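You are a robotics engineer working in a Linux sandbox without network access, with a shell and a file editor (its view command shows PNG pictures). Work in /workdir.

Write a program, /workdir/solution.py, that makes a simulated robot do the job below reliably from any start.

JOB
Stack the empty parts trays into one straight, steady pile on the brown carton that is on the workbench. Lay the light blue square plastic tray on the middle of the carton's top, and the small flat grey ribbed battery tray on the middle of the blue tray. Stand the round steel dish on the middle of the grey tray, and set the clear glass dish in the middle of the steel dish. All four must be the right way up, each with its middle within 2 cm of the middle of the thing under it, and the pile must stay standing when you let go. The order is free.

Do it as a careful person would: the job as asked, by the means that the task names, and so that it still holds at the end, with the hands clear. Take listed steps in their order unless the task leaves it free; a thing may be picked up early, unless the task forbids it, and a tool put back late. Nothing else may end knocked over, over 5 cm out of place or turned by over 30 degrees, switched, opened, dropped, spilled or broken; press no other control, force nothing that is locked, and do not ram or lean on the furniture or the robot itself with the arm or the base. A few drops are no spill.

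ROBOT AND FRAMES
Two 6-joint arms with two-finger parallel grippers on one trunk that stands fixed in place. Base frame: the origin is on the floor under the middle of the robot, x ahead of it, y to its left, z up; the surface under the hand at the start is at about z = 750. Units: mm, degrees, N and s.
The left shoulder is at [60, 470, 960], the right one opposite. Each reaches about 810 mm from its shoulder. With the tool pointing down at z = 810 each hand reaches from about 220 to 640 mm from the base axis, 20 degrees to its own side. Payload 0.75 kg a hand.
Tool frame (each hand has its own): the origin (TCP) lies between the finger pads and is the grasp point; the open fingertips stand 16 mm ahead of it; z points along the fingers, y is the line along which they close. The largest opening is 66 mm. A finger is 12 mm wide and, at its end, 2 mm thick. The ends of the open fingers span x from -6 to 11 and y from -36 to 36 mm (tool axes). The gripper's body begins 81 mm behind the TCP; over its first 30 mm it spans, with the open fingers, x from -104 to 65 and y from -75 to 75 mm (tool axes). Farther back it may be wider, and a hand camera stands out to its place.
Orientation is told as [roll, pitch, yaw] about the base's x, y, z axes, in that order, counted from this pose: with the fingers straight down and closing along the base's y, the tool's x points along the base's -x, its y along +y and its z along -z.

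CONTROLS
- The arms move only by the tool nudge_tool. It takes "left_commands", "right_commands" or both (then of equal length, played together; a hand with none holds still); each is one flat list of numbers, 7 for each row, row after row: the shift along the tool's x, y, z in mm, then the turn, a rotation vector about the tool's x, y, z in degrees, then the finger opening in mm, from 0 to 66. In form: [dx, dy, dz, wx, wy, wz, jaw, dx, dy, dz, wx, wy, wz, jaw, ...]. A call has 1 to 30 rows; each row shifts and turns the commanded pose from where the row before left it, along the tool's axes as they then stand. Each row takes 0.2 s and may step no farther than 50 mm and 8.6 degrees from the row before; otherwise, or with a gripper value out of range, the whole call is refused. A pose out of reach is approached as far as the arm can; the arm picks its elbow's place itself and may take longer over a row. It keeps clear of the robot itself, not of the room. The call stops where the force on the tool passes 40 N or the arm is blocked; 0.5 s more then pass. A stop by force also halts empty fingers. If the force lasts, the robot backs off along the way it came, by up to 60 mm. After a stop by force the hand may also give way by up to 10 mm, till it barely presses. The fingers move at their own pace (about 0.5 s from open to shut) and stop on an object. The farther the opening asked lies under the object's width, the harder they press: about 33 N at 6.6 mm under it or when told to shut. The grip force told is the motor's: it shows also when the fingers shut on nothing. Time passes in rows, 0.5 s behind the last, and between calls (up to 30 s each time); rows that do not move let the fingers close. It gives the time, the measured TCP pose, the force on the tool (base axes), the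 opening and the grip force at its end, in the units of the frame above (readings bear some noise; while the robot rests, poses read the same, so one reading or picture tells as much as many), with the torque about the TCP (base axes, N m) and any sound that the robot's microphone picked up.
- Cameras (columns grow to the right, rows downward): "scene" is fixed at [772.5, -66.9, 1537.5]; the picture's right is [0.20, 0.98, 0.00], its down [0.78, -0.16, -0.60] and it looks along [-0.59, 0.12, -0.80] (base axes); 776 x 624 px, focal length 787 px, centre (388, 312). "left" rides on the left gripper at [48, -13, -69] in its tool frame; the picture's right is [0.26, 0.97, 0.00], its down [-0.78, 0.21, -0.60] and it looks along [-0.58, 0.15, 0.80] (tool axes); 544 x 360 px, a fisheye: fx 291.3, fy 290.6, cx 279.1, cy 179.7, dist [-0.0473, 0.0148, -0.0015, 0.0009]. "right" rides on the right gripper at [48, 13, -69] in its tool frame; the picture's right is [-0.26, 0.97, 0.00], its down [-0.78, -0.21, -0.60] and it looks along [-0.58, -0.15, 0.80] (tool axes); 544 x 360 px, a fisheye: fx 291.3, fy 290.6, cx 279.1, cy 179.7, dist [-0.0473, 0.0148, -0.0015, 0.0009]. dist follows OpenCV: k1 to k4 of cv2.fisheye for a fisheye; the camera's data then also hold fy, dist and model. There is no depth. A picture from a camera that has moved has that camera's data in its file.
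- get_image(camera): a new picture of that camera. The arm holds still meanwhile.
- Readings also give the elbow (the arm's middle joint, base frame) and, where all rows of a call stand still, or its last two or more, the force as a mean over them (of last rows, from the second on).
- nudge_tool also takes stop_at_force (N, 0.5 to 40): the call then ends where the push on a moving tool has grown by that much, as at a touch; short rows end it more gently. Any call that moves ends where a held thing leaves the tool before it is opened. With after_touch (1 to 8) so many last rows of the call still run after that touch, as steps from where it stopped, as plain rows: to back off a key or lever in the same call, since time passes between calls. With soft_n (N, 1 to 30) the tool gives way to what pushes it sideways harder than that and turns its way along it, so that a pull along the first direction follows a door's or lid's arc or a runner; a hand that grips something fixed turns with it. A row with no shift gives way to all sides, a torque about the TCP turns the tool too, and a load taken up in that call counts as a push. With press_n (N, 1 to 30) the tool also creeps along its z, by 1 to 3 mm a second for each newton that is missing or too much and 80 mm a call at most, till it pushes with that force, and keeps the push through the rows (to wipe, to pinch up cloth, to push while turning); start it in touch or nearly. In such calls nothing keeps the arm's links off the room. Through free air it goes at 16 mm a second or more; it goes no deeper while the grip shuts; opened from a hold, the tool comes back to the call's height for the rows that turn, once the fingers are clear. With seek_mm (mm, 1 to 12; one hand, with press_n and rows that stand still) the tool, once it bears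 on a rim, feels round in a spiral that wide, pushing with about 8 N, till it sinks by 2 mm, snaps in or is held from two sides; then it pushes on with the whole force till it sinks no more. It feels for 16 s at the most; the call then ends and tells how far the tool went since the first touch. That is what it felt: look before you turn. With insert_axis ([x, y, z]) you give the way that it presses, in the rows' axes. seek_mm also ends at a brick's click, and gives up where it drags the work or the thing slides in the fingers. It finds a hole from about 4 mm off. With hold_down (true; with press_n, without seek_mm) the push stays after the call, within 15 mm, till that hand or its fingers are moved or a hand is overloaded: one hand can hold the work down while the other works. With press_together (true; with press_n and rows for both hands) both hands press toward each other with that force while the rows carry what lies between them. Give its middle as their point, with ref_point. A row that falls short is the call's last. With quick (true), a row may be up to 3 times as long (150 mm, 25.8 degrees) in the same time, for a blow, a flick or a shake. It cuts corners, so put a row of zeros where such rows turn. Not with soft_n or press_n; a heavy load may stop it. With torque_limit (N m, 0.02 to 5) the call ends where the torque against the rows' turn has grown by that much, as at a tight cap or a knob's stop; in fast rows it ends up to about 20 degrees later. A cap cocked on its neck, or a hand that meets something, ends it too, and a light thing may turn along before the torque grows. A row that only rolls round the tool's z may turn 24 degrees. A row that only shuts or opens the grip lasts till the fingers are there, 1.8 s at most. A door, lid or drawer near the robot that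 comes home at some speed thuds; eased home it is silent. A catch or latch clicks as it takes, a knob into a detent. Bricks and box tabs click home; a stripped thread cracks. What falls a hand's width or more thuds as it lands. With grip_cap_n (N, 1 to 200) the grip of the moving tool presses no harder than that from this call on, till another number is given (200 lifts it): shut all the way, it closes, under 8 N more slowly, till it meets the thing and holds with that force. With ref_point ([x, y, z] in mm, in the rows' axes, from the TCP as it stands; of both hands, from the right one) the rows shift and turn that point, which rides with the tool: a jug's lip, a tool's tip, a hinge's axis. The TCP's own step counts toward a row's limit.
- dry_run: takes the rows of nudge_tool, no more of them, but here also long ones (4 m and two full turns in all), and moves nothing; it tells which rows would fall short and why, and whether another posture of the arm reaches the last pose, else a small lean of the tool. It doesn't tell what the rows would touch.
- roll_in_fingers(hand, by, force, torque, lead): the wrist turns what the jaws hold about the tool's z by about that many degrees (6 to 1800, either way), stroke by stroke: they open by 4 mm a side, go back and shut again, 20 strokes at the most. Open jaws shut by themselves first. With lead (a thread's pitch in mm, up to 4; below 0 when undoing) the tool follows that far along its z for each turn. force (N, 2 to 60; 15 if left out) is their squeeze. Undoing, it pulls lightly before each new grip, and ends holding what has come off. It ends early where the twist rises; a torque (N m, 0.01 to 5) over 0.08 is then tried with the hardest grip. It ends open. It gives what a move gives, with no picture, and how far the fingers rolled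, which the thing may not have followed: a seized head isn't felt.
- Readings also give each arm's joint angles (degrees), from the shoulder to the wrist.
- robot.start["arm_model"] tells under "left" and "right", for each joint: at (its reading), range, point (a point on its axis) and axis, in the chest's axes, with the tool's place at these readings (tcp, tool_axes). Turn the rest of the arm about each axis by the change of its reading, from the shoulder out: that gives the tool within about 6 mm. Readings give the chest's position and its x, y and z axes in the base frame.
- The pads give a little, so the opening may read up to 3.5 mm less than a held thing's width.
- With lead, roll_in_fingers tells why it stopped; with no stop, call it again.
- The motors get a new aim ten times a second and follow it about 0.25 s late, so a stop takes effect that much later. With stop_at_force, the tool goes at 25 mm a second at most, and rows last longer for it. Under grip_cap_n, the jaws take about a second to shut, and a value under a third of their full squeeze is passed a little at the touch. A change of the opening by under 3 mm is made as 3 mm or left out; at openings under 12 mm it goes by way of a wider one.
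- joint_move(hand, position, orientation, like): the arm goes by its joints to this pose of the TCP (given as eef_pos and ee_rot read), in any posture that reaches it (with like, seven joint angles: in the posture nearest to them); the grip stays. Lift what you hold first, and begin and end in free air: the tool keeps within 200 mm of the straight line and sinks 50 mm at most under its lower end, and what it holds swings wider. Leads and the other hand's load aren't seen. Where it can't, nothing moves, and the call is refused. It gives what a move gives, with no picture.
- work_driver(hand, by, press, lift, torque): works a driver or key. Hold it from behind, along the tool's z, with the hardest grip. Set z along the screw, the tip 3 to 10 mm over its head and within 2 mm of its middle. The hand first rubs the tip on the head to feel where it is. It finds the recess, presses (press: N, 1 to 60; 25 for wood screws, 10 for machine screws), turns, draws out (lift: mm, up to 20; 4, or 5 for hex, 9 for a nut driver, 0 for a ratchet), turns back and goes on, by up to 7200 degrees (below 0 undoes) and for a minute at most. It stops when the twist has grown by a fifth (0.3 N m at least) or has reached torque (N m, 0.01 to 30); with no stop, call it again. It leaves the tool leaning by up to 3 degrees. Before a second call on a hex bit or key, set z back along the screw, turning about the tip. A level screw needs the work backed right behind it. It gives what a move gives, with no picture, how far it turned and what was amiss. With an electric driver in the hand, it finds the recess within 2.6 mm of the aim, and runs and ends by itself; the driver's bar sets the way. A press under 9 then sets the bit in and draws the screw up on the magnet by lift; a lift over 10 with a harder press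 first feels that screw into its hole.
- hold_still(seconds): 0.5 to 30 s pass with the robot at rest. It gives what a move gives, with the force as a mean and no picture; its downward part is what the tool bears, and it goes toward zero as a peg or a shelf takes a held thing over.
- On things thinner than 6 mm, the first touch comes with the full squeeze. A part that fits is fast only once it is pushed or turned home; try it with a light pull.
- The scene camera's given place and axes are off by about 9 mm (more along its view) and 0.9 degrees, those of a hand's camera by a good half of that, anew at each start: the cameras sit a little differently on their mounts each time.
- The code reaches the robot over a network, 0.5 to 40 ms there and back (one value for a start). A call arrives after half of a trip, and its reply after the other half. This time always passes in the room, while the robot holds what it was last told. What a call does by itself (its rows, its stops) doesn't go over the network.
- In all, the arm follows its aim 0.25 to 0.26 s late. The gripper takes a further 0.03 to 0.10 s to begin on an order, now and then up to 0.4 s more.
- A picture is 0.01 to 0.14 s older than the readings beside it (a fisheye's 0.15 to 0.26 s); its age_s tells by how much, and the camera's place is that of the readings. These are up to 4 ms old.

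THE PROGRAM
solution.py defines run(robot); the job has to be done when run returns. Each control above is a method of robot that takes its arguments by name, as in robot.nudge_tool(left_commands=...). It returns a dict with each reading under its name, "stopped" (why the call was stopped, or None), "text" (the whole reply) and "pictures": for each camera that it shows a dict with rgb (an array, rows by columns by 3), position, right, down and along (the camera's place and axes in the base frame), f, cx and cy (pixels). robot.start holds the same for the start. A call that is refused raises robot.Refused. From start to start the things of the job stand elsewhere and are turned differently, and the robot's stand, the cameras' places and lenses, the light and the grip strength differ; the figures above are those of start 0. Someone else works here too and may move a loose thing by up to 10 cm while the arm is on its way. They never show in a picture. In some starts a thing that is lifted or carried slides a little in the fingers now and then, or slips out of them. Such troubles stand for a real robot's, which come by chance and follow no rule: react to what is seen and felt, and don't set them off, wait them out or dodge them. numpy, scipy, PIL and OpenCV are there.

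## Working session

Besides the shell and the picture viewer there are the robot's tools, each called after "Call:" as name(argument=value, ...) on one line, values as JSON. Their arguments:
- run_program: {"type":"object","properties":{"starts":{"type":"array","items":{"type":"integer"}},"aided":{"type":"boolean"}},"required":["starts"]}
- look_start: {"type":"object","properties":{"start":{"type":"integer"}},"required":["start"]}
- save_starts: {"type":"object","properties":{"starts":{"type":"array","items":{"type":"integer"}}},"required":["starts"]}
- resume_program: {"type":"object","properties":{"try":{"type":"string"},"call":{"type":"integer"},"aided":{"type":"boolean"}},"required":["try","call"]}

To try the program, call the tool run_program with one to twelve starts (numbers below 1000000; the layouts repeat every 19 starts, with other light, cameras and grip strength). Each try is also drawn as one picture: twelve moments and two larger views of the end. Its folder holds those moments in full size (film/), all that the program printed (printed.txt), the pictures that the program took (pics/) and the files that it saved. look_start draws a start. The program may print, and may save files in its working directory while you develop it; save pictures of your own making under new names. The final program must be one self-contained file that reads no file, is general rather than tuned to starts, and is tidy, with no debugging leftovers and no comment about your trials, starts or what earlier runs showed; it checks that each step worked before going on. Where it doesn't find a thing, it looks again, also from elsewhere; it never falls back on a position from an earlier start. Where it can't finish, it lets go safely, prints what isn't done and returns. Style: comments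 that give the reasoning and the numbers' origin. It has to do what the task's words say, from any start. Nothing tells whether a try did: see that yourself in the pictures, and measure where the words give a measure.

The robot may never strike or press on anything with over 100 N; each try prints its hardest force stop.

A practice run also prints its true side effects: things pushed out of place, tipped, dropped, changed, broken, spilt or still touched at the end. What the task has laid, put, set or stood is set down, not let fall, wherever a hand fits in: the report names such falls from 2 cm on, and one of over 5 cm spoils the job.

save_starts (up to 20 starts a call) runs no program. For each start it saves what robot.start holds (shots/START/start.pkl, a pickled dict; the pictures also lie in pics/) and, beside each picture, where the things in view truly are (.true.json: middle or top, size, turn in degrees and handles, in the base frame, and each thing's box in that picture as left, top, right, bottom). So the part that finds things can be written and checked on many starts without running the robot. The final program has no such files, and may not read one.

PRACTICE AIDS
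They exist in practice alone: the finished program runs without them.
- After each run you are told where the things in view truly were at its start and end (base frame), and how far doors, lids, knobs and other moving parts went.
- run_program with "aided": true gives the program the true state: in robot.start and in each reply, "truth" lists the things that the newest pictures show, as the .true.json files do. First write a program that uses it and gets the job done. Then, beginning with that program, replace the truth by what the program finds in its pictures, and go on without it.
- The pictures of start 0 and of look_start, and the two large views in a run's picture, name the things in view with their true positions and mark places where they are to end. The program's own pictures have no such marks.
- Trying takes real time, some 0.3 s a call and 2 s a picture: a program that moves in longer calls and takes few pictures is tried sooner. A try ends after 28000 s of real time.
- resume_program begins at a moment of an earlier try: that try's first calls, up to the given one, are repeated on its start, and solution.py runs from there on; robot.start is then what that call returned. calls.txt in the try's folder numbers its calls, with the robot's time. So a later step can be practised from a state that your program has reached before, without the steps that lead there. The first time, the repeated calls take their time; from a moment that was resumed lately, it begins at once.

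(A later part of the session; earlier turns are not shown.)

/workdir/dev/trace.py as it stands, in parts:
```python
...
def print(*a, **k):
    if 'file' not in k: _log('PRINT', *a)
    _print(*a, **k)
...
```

View /workdir/runs/061_start358/film.png

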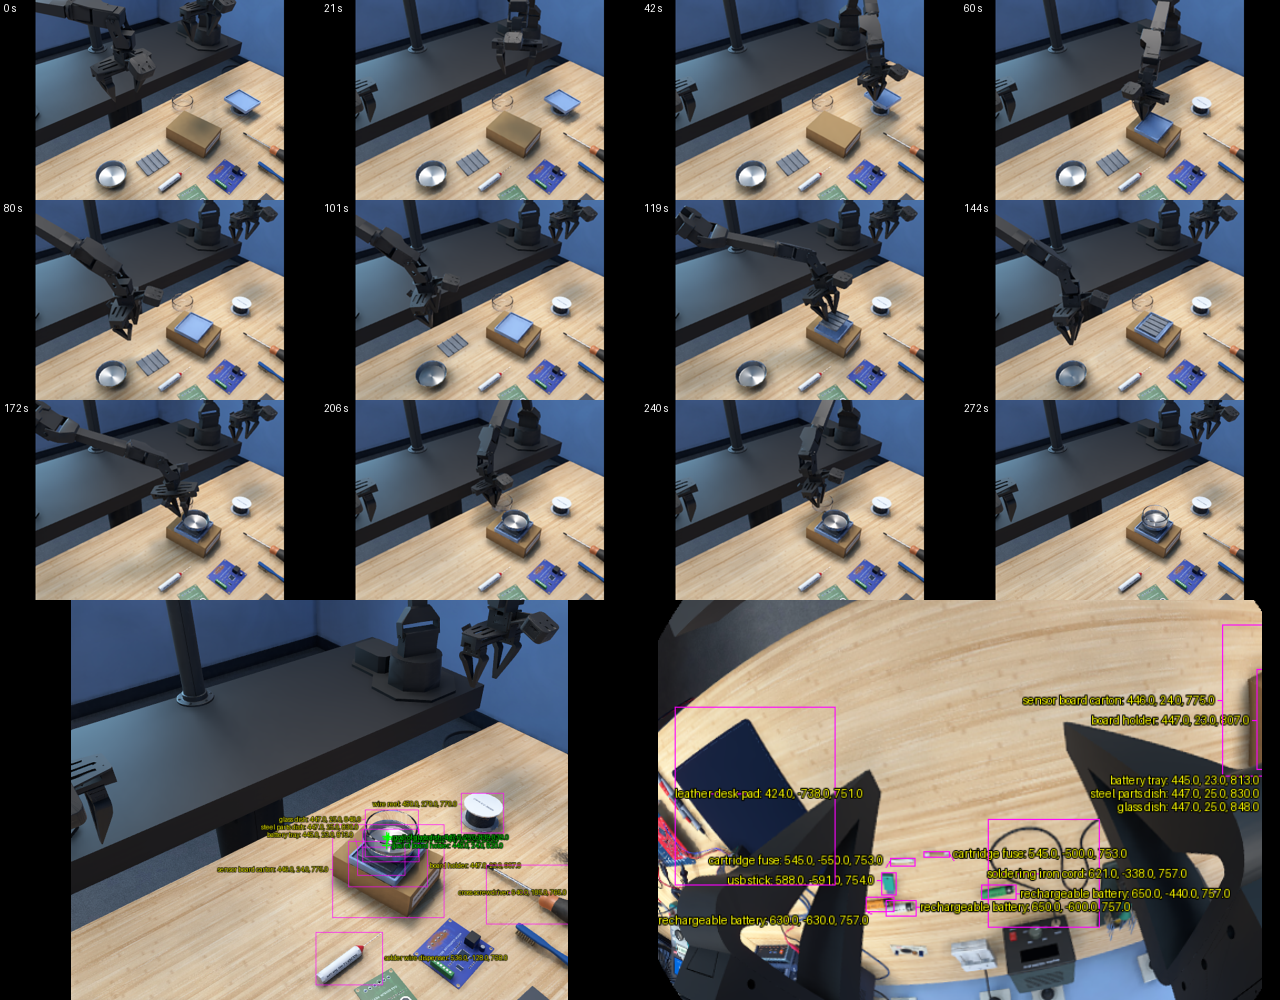

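View /workdir/runs/061_start360/film.png

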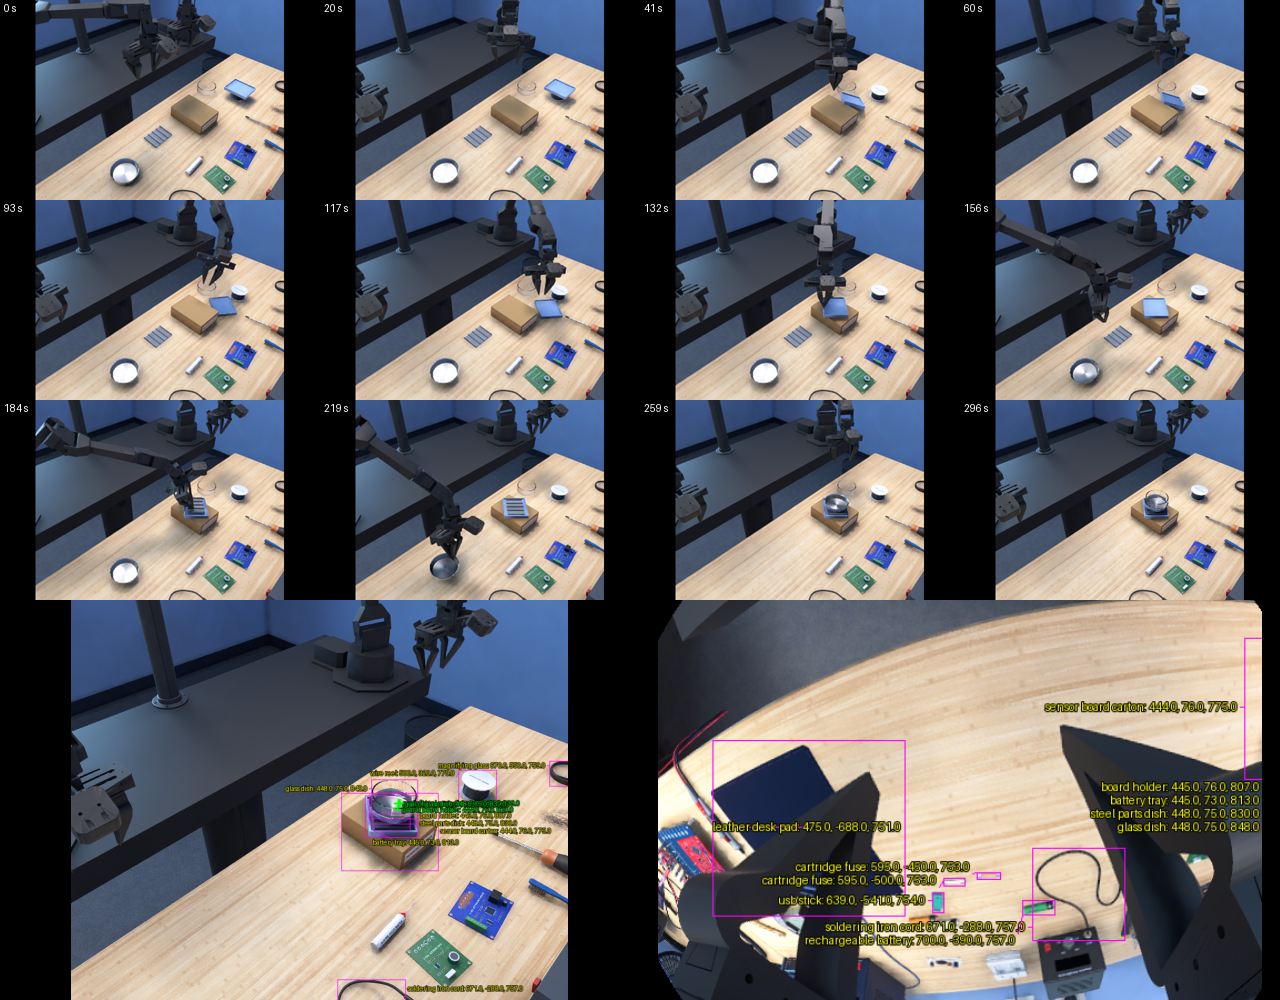

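```bash
cd /workdir && python3 - <<'E'
import math
d={354:[(332,79),(333,77),(333,75),(332,77),(332,77)],355:[(467,5),(467,8),(466,9),(466,11),(466,11)],356:[(436,83),(436,82),(430,84),(430,87),(430,87)],
357:[(459,101),(459,102),(456,103),(458,108),(458,108)],358:[(446,24),(447,23),(445,23),(447,25),(447,25)],359:[(486,39),(486,40),(484,39),(484,41),(484,41)],
360:[(444,76),(445,76),(445,73),(448,75),(448,75)],361:[(420,50),(422,51),(421,56),(422,57),(422,57)],362:[(435,67),(436,67),(437,71),(440,73),(440,73)],
363:[(520,0),(521,2),(521,2),(521,4),(521,4)],364:[(523,53),(522,53),(523,49),(522,50),(522,50)],365:[(370,130),(373,132),(374,136),(373,130),(373,130)]}
for s,p in d.items(): print(s,[round(math.dist(a,b),1) for a,b in zip(p,p[1:])])
E
sed -n 1,520p solution.py
```

```text
354 [2.2, 2.0, 2.2, 0.0]
355 [3.0, 1.4, 2.0, 0.0]
356 [1.0, 6.3, 3.0, 0.0]
357 [1.0, 3.2, 5.4, 0.0]
358 [1.4, 2.0, 2.8, 0.0]
359 [1.0, 2.2, 2.0, 0.0]
360 [1.0, 3.0, 3.6, 0.0]
361 [2.2, 5.1, 1.4, 0.0]
362 [1.0, 4.1, 3.6, 0.0]
363 [2.2, 0.0, 2.0, 0.0]
364 [1.0, 4.1, 1.4, 0.0]
365 [3.6, 4.1, 6.1, 0.0]
"""Stacks the blue tray, the grey tray, the steel dish and the glass dish on the carton.

The arms' readings are off by millimetres and degrees, the scene camera by centimetres, and there is no depth.
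So every thing is measured by fitting its known edges to a picture, and what decides is always seen in one
picture of the hand's camera: first the thing beside the fingers, then the held thing over the pile. Errors of
the readings shift both alike and drop out.

For each layer, from the bottom up: look at the pile and at the thing, choose arm and grasp, pinch a wall (the
things are all wider than the jaws open), look how it sits in the fingers, line it up, lower it till it stands,
let go, and look whether it sits well. A step that fails raises Trouble; the hand is then freed and the layer is
begun again from what the cameras show.

Units are mm and degrees. Poses are in the base frame unless a comment says otherwise.
"""
import copy
import itertools
from collections import namedtuple

import cv2
import numpy as np
from scipy.spatial.transform import Rotation

BENCH = 750.0                       # height of the bench top
DOWN = np.diag([-1.0, 1.0, -1.0])   # the tool's axes at roll = pitch = yaw = 0


class Trouble(Exception):
    """A step did not work out; the message says what was seen or felt."""


# ---------------------------------------------------------------------------------------------------------------------
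# Poses

def turn(vector):
    return Rotation.from_rotvec(vector, degrees=True).as_matrix()


def turn_of(R):
    return Rotation.from_matrix(R).as_rotvec(degrees=True)


def wrap(angle, period=360):
    return (angle + period / 2) % period - period / 2


class Pose:
    """A frame with axes R and origin p. Calling it maps points out of the frame."""

    def __init__(self, R, p):
        self.R, self.p = np.array(R, float), np.array(p, float)

    def __matmul__(self, other):
        return Pose(self.R @ other.R, self.R @ other.p + self.p)

    def __call__(self, points):
        return np.asarray(points) @ self.R.T + self.p

    def inv(self):
        # Not the transpose: with that, rounding errors would double each time that one pose corrects another.
        R = np.linalg.inv(self.R)
        return Pose(R, -R @ self.p)

    def moved(self, step):
        """Shifted by step[:3] and turned about its own origin by step[3:], in outer axes."""
        return Pose(turn(step[3:]) @ self.R if len(step) > 3 else self.R, self.p + step[:3])

    def raised(self, height):
        return self.moved([0, 0, height])

    def minus(self, other):
        """The step that moves the other pose onto this one."""
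        return np.r_[self.p - other.p, turn_of(self.R @ other.R.T)]

    def beside(self, other):
        """The horizontal distance."""
        return np.linalg.norm(self.p[:2] - other.p[:2])

    @property
    def yaw(self):
        return np.degrees(np.arctan2(self.R[1, 0] - self.R[0, 1], self.R[0, 0] + self.R[1, 1]))

    @property
    def tilt(self):
        return np.degrees(np.arccos(np.clip(self.R[2, 2], -1, 1)))


def level(x, y, z, yaw=0):
    return Pose(turn([0, 0, yaw]), [x, y, z])


# ---------------------------------------------------------------------------------------------------------------------
# The things. Each has its frame in the middle of its underside; the sizes are measured on the things.

# An edge is a table of points: x, y, z, the edge's direction, and how it looks. Edges run anticlockwise, so that
# "inside" is on their left. The looks: any contrast; bluer inside than the wood or cardboard outside; less blue
# inside; darker inside; a thin dark line; a thin light line.
ANY, BLUER, GREYER, DARKER, DARK_LINE, LIGHT_LINE = range(6)
# The ground against which a thing is seen. Cardboard counts as wood; behind a held thing there may be anything.
WOOD, PILE, UNKNOWN = range(3)


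def segment(a, b, look=ANY, step=3):
    a, b = np.array(a, float), np.array(b, float)
    length = np.linalg.norm(b - a)
    n = max(2, round(length / step))
    points = a + (b - a) * ((np.arange(n) + 1) / (n + 1))[:, None]
    return np.column_stack([points, np.tile((b - a) / length, (n, 1)), np.full(n, look)])


def circle(radius, z, look=ANY, n=90):
    a = np.arange(n) * 2 * np.pi / n
    c, s, one = np.cos(a), np.sin(a), np.ones(n)
    return np.column_stack([radius * c, radius * s, z * one, -s, c, 0 * one, look * one])


def corners(hx, hy):
    return [(hx, -hy), (hx, hy), (-hx, hy), (-hx, -hy)]


def rectangle(hx, hy, z, look=ANY, step=3):
    c = corners(hx, hy)
    return np.vstack([segment((*c[i - 1], z), (*c[i], z), look, step) for i in range(4)])


def box_edges(eye, half, heights, look):
    """A box's outline as seen from eye, and the top edges inside it; heights are those of its x and its y sides."""
    c = corners(*half)
    facing = [eye[0] > half[0], eye[1] > half[1], eye[0] < -half[0], eye[1] < -half[1]]
    z = [0 if facing[i] else heights[i % 2] for i in range(4)]
    outline = [segment((*c[i], z[i]), (*c[(i + 1) % 4], z[i]), look) for i in range(4)]
    outline += [segment((*c[i], z[i - 1]), (*c[i], z[i]), look) for i in range(4) if abs(z[i] - z[i - 1]) > 10]
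    creases = [segment((*c[i], heights[i % 2]), (*c[(i + 1) % 4], heights[i % 2])) for i in range(4) if facing[i]]
    return outline, creases


Grip = namedtuple('Grip', [
    'walls',    # where it can be pinched: the direction of each wall, and its distance from the middle
    'backs',    # how far along the wall, toward the camera, the fingers may be set from its middle; best first
    'slope',    # the wall's slope from upright; the hand is rolled by as much, so that the thing hangs level
    'tip',      # height of the fingertips over the thing's underside
    'depth',    # how far they then are below the top of the wall
    'opening',  # of the jaws on the way down: about 10 mm of room on each side of the wall
    'shut',     # the opening asked for: far enough under the width for the full squeeze
    'width',    # the range in which the opening reads when the wall is held; empty jaws read 0
    'release',  # how far the jaws open to let go; little on the trays, which a finger on their floor drags along
])


class Thing:
    """A part of the pile.

    half, height: half its length and width (or its radius), and its height.
    seat: how far over its underside the next layer comes to rest.
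    top: its upper edges, by which it is first spotted.
    edges(eye, ground): the edges that show from eye against that ground.
    blueness: the range of log(blue / red) on it, less that of the wood, wide enough for light and shade.
    blur: how well its edges are defined, in mm.
    sure: the least score that counts as seeing it where it is expected; clean edges allow a higher bar.
    grips: the ways to hold it, best first.
    """
    round = False
    under = None
    blur = 0.5
    sure = 0.48

    def __str__(self):
        return self.name

    @property
    def radius(self):
        return self.half[0] if self.round else np.hypot(*self.half)

    def body(self, pose):
        """Points whose convex hull is the thing."""
        if self.round:
            outline = circle(self.half[0], 0, n=24)[:, :2]
        else:
            outline = [*corners(*self.half), *rectangle(*self.half, 0, step=15)[:, :2]]
        return pose([(x, y, z) for x, y in outline for z in (0, self.height)])

    def gap(self, pose, points):
        """How far each point lies outside the thing, sideways or above."""
        q = pose.inv()(points)
        side = np.hypot(q[:, 0], q[:, 1]) - self.half[0] if self.round else (np.abs(q[:, :2]) - self.half).max(1)
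        return np.maximum(side, q[:, 2] - self.height)


class Carton(Thing):
    name, half, height, seat = 'carton', (55, 75), 50, 50
    top = rectangle(55, 75, 50, step=1.5)
    blueness = (-0.7, 0.02)

    def edges(self, eye, ground):
        outline, creases = box_edges(eye, self.half, (50, 50), ANY)
        return np.vstack(outline + creases)


class BlueTray(Thing):
    """Its wall is 4 mm thick and stands only 5.5 mm over its floor, so the inner finger goes right down to that."""
    name, half, height, seat = 'blue tray', (52, 45), 14, 8.5
    top = np.vstack([rectangle(52, 45, 14, step=1.5), rectangle(48, 41, 14, step=1.5)])
    blueness = (0.2, 1.2)
    sure = 0.62
    grips = [Grip(walls=[(0, 43), (90, 50), (180, 43), (270, 50)], backs=[0], slope=0, tip=10.5, depth=5,
                  opening=22, shut=0, width=(1.2, 6), release=10)]

    def edges(self, eye, ground):
        outline, _ = box_edges(eye, (51.8, 44.8), (13.8, 13.8), BLUER)
        return np.vstack(outline + [rectangle(48, 41, 13.8, DARKER, 5)])


class GreyTray(Thing):
    """A 3 mm plate with five ribs. It is held across the inner three, which keeps the fingers within its outline
    and so clear of the blue tray's wall. Where that leaves the hand no room, or is too far, two ribs will do."""
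    name, half, height, seat = 'grey tray', (32, 42), 8, 8
    ribs = -41, -20.5, 0, 20.5, 41
    top = np.vstack([segment((-32, y, 8), (32, y, 8), step=1.5) for y in ribs]
                    + [segment((x, -42, 8), (x, 42, 8), step=1) for x in (-32, 32)])
    blueness = (0.12, 0.9)
    sure = 0.58
    grips = [Grip(walls=list(itertools.product((0, 180), middles)), backs=[15, -15], slope=0, tip=5, depth=5,
                  opening=width + 17, shut=width - 13, width=(width - 5, width + 2), release=6)
             for width, middles in ((43, [0]), (22.5, [-10.25, 10.25]), (22.5, [-30.75, 30.75]))]

    def edges(self, eye, ground):
        outline, _ = box_edges(eye, self.half, (3, 8), {WOOD: BLUER, PILE: GREYER, UNKNOWN: ANY}[ground])
        if ground == PILE:
            # The blue tray's walls and shadows run alongside, so only colour and the ribs' lit tops are to go by.
            ribs = [segment((-32, y, 8), (32, y, 8), LIGHT_LINE, 6) for y in self.ribs]
            return np.vstack(outline + ribs)
        # A rib is 2 mm thick, and it is its near edge that shows.
        ribs = [y + np.sign(eye[1] - y) for y in self.ribs[1:-1]]
        return np.vstack(outline + [segment((-32, y, 8), (32, y, 8), step=6) for y in ribs])


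class SteelDish(Thing):
    """Its wall flares, and the glass dish comes to rest on that wall, not on the bottom."""
    name, half, height, seat, round = 'steel dish', (45, 45), 25, 14.5, True
    top = circle(44.5, 25, n=180)
    blueness = (0.07, 1.2)
    grips = [Grip(walls=[(angle, 42.5) for angle in range(0, 360, 15)], backs=[0], slope=18.5, tip=10, depth=15,
                  opening=26, shut=0, width=(0.25, 5), release=20)]

    def edges(self, eye, ground):
        return circle(45, 25, BLUER if ground == WOOD else ANY)


class GlassDish(Thing):
    """Only its rim shows, as a dark line. It is held high, so that the outer finger stays over the steel rim."""
    name, half, height, seat, round = 'glass dish', (42, 42), 32, None, True
    top = circle(41, 32, n=180)
    blueness = (-0.3, 0.28)
    blur = 1
    grips = [Grip(walls=[(angle, 40.5) for angle in range(0, 360, 15)], backs=[0], slope=2, tip=19, depth=13,
                  opening=26, shut=0, width=(1, 5.2), release=19)]

    def edges(self, eye, ground):
        return circle(40.5, 32, DARK_LINE)


class Reel(Thing):
    """The blue tray may lie on it; afterwards it is in the hands' way."""
    name, half, height, round = 'wire reel', (36, 36), 40, True


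ORDER = CARTON, BLUE, GREY, STEEL, GLASS = Carton(), BlueTray(), GreyTray(), SteelDish(), GlassDish()
BLUE.under, GREY.under, STEEL.under, GLASS.under = ORDER[:-1]
REEL = Reel()


# ---------------------------------------------------------------------------------------------------------------------
# Vision

WORKSPACE = np.array([[150, -560], [690, 560]])     # least and greatest x, y at which a hand can take something
COMPASS = np.array([[1, 0], [-1, 0], [0, 1], [0, -1]])

# Where a thing may be: the height of its underside, the range of x and y, the ground, and whether it may lie askew.
Place = namedtuple('Place', 'z region ground askew', defaults=(WORKSPACE, WOOD, False))


def camera_of(picture):
    axes = np.column_stack([picture['right'], picture['down'], picture['along']])
    return Pose(Rotation.from_matrix(axes).as_matrix(), picture['position'])


def tints(colours):
    """Lightness, blueness and greenness as logarithms, so that exposure and colour cast only add to them."""
    r, g, b = np.moveaxis(np.log(colours), -1, 0)
    return np.stack([(r + g + b) / 3, b - r, g - (r + b) / 2], -1)


class View:
    """A picture with its camera's pose, the tints of the wood in that camera, and a mask of what is hidden."""

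    def __init__(self, picture, camera, wood=(0, 0, 0)):
        # The offset and the blur keep the grain of dark pixels out of the logarithms.
        self.rgb = cv2.GaussianBlur(picture['rgb'].astype(np.float32) + 16, (0, 0), 0.7)
        self.camera = camera
        self.f = np.array([picture['f'], picture.get('fy', picture['f'])])
        self.c = np.array([picture['cx'], picture['cy']])
        self.dist = picture['dist'] if picture.get('model') == 'fisheye' else None
        self.hidden = np.zeros(self.rgb.shape[:2], np.uint8)
        self.wood = wood

    def project(self, points):
        q = (points - self.camera.p) @ self.camera.R
        if self.dist is None:
            return self.c + self.f * q[..., :2] / np.maximum(q[..., 2:], 1)
        r = np.hypot(q[..., :1], q[..., 1:2]) + 1e-9
        a = np.arctan2(r, q[..., 2:])
        return self.c + self.f * q[..., :2] / r * a * np.polyval([*self.dist[::-1], 1], a * a)

    def colours(self, px):
        px = px.astype(np.float32)
        return cv2.remap(self.rgb, px[..., 0], px[..., 1], cv2.INTER_LINEAR, borderMode=cv2.BORDER_REPLICATE)

    def free(self, px):
        """Which of the pixels lie in the picture and are not hidden."""
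        h, w = self.hidden.shape
        ij = np.round(px).astype(int)
        inner = np.clip(ij, 3, [w - 4, h - 4])
        return (ij == inner).all(-1) & (self.hidden[inner[..., 1], inner[..., 0]] == 0)

    def tints_at(self, points):
        px = self.project(points)
        return tints(self.colours(px[None])[0])[self.free(px)]

    def without(self, *bodies):
        """A copy in which whatever lies behind these convex point sets, or within 3 pixels of them, is hidden."""
        view = copy.copy(self)
        view.hidden = self.hidden.copy()
        for points in bodies:
            hull = cv2.convexHull(np.clip(self.project(points), -3000, 3000).astype(np.int32))
            cv2.fillConvexPoly(view.hidden, hull, 1)
            cv2.polylines(view.hidden, [hull], True, 1, 7)
        return view

    def bench_tint(self):
        """Most of the bench is bare, so the median of all but its dark parts is the wood."""
        seen = self.tints_at(np.array([(x, y, BENCH) for x in range(250, 650, 8) for y in range(-450, 450, 8)]))
        return np.median(seen[seen[:, 0] >= np.median(seen[:, 0]) - 0.3], axis=0)

    def is_wood(self, seen):
        """Which of these tints have the wood's hue, in light or in shade."""
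        return (np.abs(seen[:, 1:] - self.wood[1:]) <= [0.22, 0.1]).all(1)


def edge_peaks(view, px, normal, look, reach):
    """Looks up to reach pixels along each normal for edges of the right look; returns their offsets and strengths."""
    # Half-pixel steps. Each place is judged against what lies 3.5 pixels (7 steps) to either side of it.
    k = np.arange(-reach - 4, reach + 4.1, 0.5)
    at = px[:, None] + k[None, :, None] * normal[:, None]
    profile = view.colours(at)
    slope = ((profile[:, 2:] - profile[:, :-2]) / cv2.blur(profile, (21, 1))[:, 1:-1])[:, 6:-6]
    bluer = slope[..., 2] - slope[..., 0]
    light, blue, _ = np.moveaxis(tints(profile), -1, 0)
    brown_outside = np.clip((0.5 + view.wood[1] - blue[:, :-14]) / 0.2, 0, 1)
    left, right = light[:, :-14], light[:, 14:]
    ridge, lopsided = light[:, 7:-7] - (left + right) / 2, np.abs(left - right) / 4
    # The factors make a plain edge of each look about equally strong.
    response = np.choose(look.astype(int)[:, None], [
        np.sqrt((slope ** 2).mean(2) + bluer ** 2), 1.5 * bluer * brown_outside, -3 * bluer, -slope.mean(2),
        0.5 * (-ridge - lopsided), ridge - lopsided])
    a, b, c = response[:, :-2], response[:, 1:-1], response[:, 2:]
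    peak = (b > a) & (b >= c) & (b > 0) & view.free(at[:, 8:-8])
    where = k[8:-8] + 0.25 * (a - c) / np.minimum(a - 2 * b + c, -1e-6) * peak
    # A change of 6 % a pixel, a little more than the wood's grain has, counts half. The strength levels off at 1,
    # so that a stark edge nearby does not outvote the faint one that is meant.
    return where, peak * b ** 2 / (b ** 2 + 0.06 ** 2)


# A weight is the inverse of a pose's 6 x 6 covariance. A fit's score is how well the edges in view lie on edges in
# the picture (0 to 1; about 0.8 on the thing itself, seldom over 0.5 on anything else), seen is the share of them
# in view, and surprise is the squared distance from the belief in standard deviations.
Belief = namedtuple('Belief', 'pose weight')
Fit = namedtuple('Fit', 'pose weight score seen surprise')


def believe(pose, sigma, frame=None):
    """A belief with these standard deviations along and about the frame's axes (upright at the pose if left out)."""
    frame = frame or level(*pose.p)
    levers = np.radians(np.cross(frame.R.T, pose.p - frame.p)).T
    G = np.block([[frame.R, levers], [np.zeros((3, 3)), frame.R]]) * sigma
    return Belief(pose, np.linalg.inv(G @ G.T))


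def loosened(weight, sigma):
    return np.linalg.inv(np.linalg.inv(weight) + np.diag(sigma) ** 2)


def spread(weight):
    """The standard deviation of the position in its least certain horizontal direction."""
    return np.sqrt(np.linalg.eigvalsh(np.linalg.inv(weight)[:2, :2]).max())


def fit(view, edges, blur, belief, pose, reaches):
    """Moves pose till the edges lie on those in the picture, searching less far (in pixels) in each round."""
    for reach in reaches:
        model = edges(pose.inv()(view.camera.p))
        free = view.free(view.project(pose(model[:, :3])))
        if free.sum() < 12:
            return Fit(pose, belief.weight, 0, 0, 0)
        points, along, look = pose(model[free, :3]), model[free, 3:6] @ pose.R.T, model[free, 6]
        px = view.project(points)
        normal = (view.project(points + 0.1 * along) - px)[:, ::-1] * [1, -1]
        normal /= np.linalg.norm(normal, axis=1, keepdims=True) + 1e-9
        where, strength = edge_peaks(view, px, normal, look, reach)
        by_shift = np.column_stack([((view.project(points + 0.1 * e) - px) * normal).sum(1) * 10 for e in np.eye(3)])
        J = np.hstack([by_shift, np.radians(np.cross(points - pose.p, by_shift))])
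        slack = blur * np.linalg.norm(by_shift, axis=1)
        pull = belief.weight @ belief.pose.minus(pose)
        step = np.zeros(6)
        # Each point is drawn to all the peaks near it, in a narrowing window. Neighbouring points err alike, so a
        # whole outline counts as only 25 measurements; a point without a fair peak counts for little.
        for part in np.linspace(0.6, 0.35, 8):
            window = np.hypot(part * reach, slack / 2)
            w = strength ** 2 * np.exp(-0.5 * ((where - (J @ step)[:, None]) / window[:, None]) ** 2)
            total = w.sum(1)
            trust = total / (total + 0.15) * 25 / len(model) / ((part * reach) ** 2 / 2 + slack ** 2)
            weight = J.T @ (J * trust[:, None]) + belief.weight
            step = np.linalg.solve(weight, J.T @ (trust * (w * where).sum(1) / (total + 1e-9)) + pull)
        pose = pose.moved(step)
    miss = (where - (J @ step)[:, None]) / np.hypot(0.9, slack / 2)[:, None]
    change = pose.minus(belief.pose)
    return Fit(pose, weight, (strength * np.exp(-0.5 * miss ** 2)).max(1).mean(), free.mean(),
               change @ belief.weight @ change)


def quality(found):
    """The score, lowered where little is in view, since a short piece of an outline fits in many places."""
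    return found.score * found.seen ** 0.35


def track(view, thing, belief, ground, starts):
    """The best fit close to a believed pose, with a bias to unsurprising ones; further fits begin at starts."""
    def edges(eye):
        return thing.edges(eye, ground)

    fits = [fit(view, edges, thing.blur, belief, belief.pose, (5, 4, 3))]
    fits += [fit(view, edges, thing.blur, belief, start, (14, 8, 5, 3, 3)) for start in (belief.pose, *starts)]
    return max(fits, key=lambda found: quality(found) - 0.008 * min(found.surprise, 15))


def around(pose, distance):
    return [pose.moved((*(distance * way), 0)) for way in COMPASS]


def near(pose, distance):
    return pose.p[:2] + np.outer([-1, 1], [distance, distance])


def likely_poses(view, thing, z, region=WORKSPACE, count=6):
    """Where in the region the thing's top edges match best, if it stands level at height z."""
    # The picture is redrawn as seen from above in the plane of those edges, at 1.5 mm a pixel. The match goes by the
    # direction of the edges there (as a doubled angle, which drops their sign), in steps of 3 mm and 5 degrees.
    xs, ys = (np.arange(low - thing.radius, high + thing.radius, 1.5) for low, high in np.transpose(region))
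    px = view.project(np.stack(np.broadcast_arrays(xs[:, None], ys[None], z + thing.height), -1))
    gx, gy = np.gradient(tints(view.colours(px))[..., :2] * view.free(px)[..., None], axis=(0, 1))
    inner = cv2.erode(view.free(px).astype(np.uint8), None)
    xx, yy, xy = ((a * b).sum(2) * inner for a, b in ((gx, gx), (gy, gy), (gx, gy)))
    field = np.dstack([xx - yy, 2 * xy]) / (xx + yy + 0.04 ** 2)[..., None]
    field = cv2.GaussianBlur(field, (0, 0), 1)[::2, ::2].astype(np.float32)
    yaws = np.arange(0, 1 if thing.round else 180, 5)
    half = int(thing.radius / 3) + 2
    match = []
    for yaw in yaws:
        R = turn([0, 0, yaw])
        cells, along = np.round(thing.top[:, :3] @ R[:2].T / 3).astype(int) + half, thing.top[:, 3:6] @ R[:2].T
        template = np.zeros((2 * half + 1, 2 * half + 1, 2), np.float32)
        np.add.at(template, tuple(cells.T), np.c_[along[:, 1] ** 2 - along[:, 0] ** 2, -2 * along.prod(1)])
        match.append(sum(cv2.filter2D(field[..., c], -1, template[..., c], borderType=cv2.BORDER_CONSTANT)
                         for c in (0, 1)))
    match = np.array(match)[:, half:-half, half:-half]
    for _ in range(count):
        a, i, j = np.unravel_index(match.argmax(), match.shape)
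        yield level(xs[2 * (i + half)], ys[2 * (j + half)], z, yaws[a])
        match[np.abs(wrap(yaws - yaws[a], 180)) < 30, max(0, i - 4):i + 5, max(0, j - 4):j + 5] = -np.inf


def top_tints(view, thing, pose):
    grid = np.mgrid[-1:1:19j, -1:1:19j].reshape(2, -1).T * thing.half * (0.6 if thing.round else 0.9)
    return view.tints_at(pose(np.c_[grid, np.full(len(grid), thing.height)]))


def is_bare_carton(view, pose):
    """Tells the carton from trays, from equipment, and from wood on which grain and shadows draw a like outline.

    No part of its top is bluer than the wood by over 0.1, where trays and equipment are by 0.3 and more. It is
    darker and browner than the wood beside it, by 0.2 or more taken together.
    """
    top = top_tints(view, CARTON, pose)
    ring = np.vstack([rectangle(*np.add(CARTON.half, gap), z)[:, :3] for gap in (15, 25) for z in (0, CARTON.height)])
    beside = view.without(CARTON.body(pose)).tints_at(pose(ring))
    wood = beside[view.is_wood(beside)]
    return (len(wood) > 10 and np.quantile(top[:, 1], 0.87) < view.wood[1] + 0.18
            and (np.median(top, axis=0) - np.median(wood, axis=0))[:2].sum() < -0.12)


def has_its_colour(view, thing, pose):
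    """Tells the thing from circuit boards, tools and cords of a like outline."""
    inside = top_tints(view, thing, pose)
    if len(inside) < 15:
        return False
    if thing is CARTON:     # a tray that has fallen on it may cover two thirds of its top
        inside = inside[np.argsort(inside[:, 1])[:len(inside) // 3]]
    light, blue, green = np.median(inside, axis=0)
    if thing.round:
        # A magnifying glass is as round as the dishes, but shows the wood within a broad black rim. That rim is
        # darker than the wood around by 0.75 or more; the steel's wall by 0.6 at most, and then the steel is bluer.
        rim, outside = (view.tints_at(pose(np.vstack([circle(r, thing.height)[:, :3] for r in radii])))
                        for radii in ((38, 40, 42, 44), (54, 57, 60)))
        if len(rim) and len(outside):
            rim, outside = np.median(rim, axis=0), np.median(outside, axis=0)
            if rim[0] < outside[0] - 0.6 and blue < outside[1] + 0.35:
                return False
    if light > 5.52 and thing in (BLUE, STEEL):     # over 234 of 255: the colour is washed out
        return True
    return thing.blueness[0] < blue - view.wood[1] < thing.blueness[1] and abs(green - view.wood[2]) < 0.14
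```

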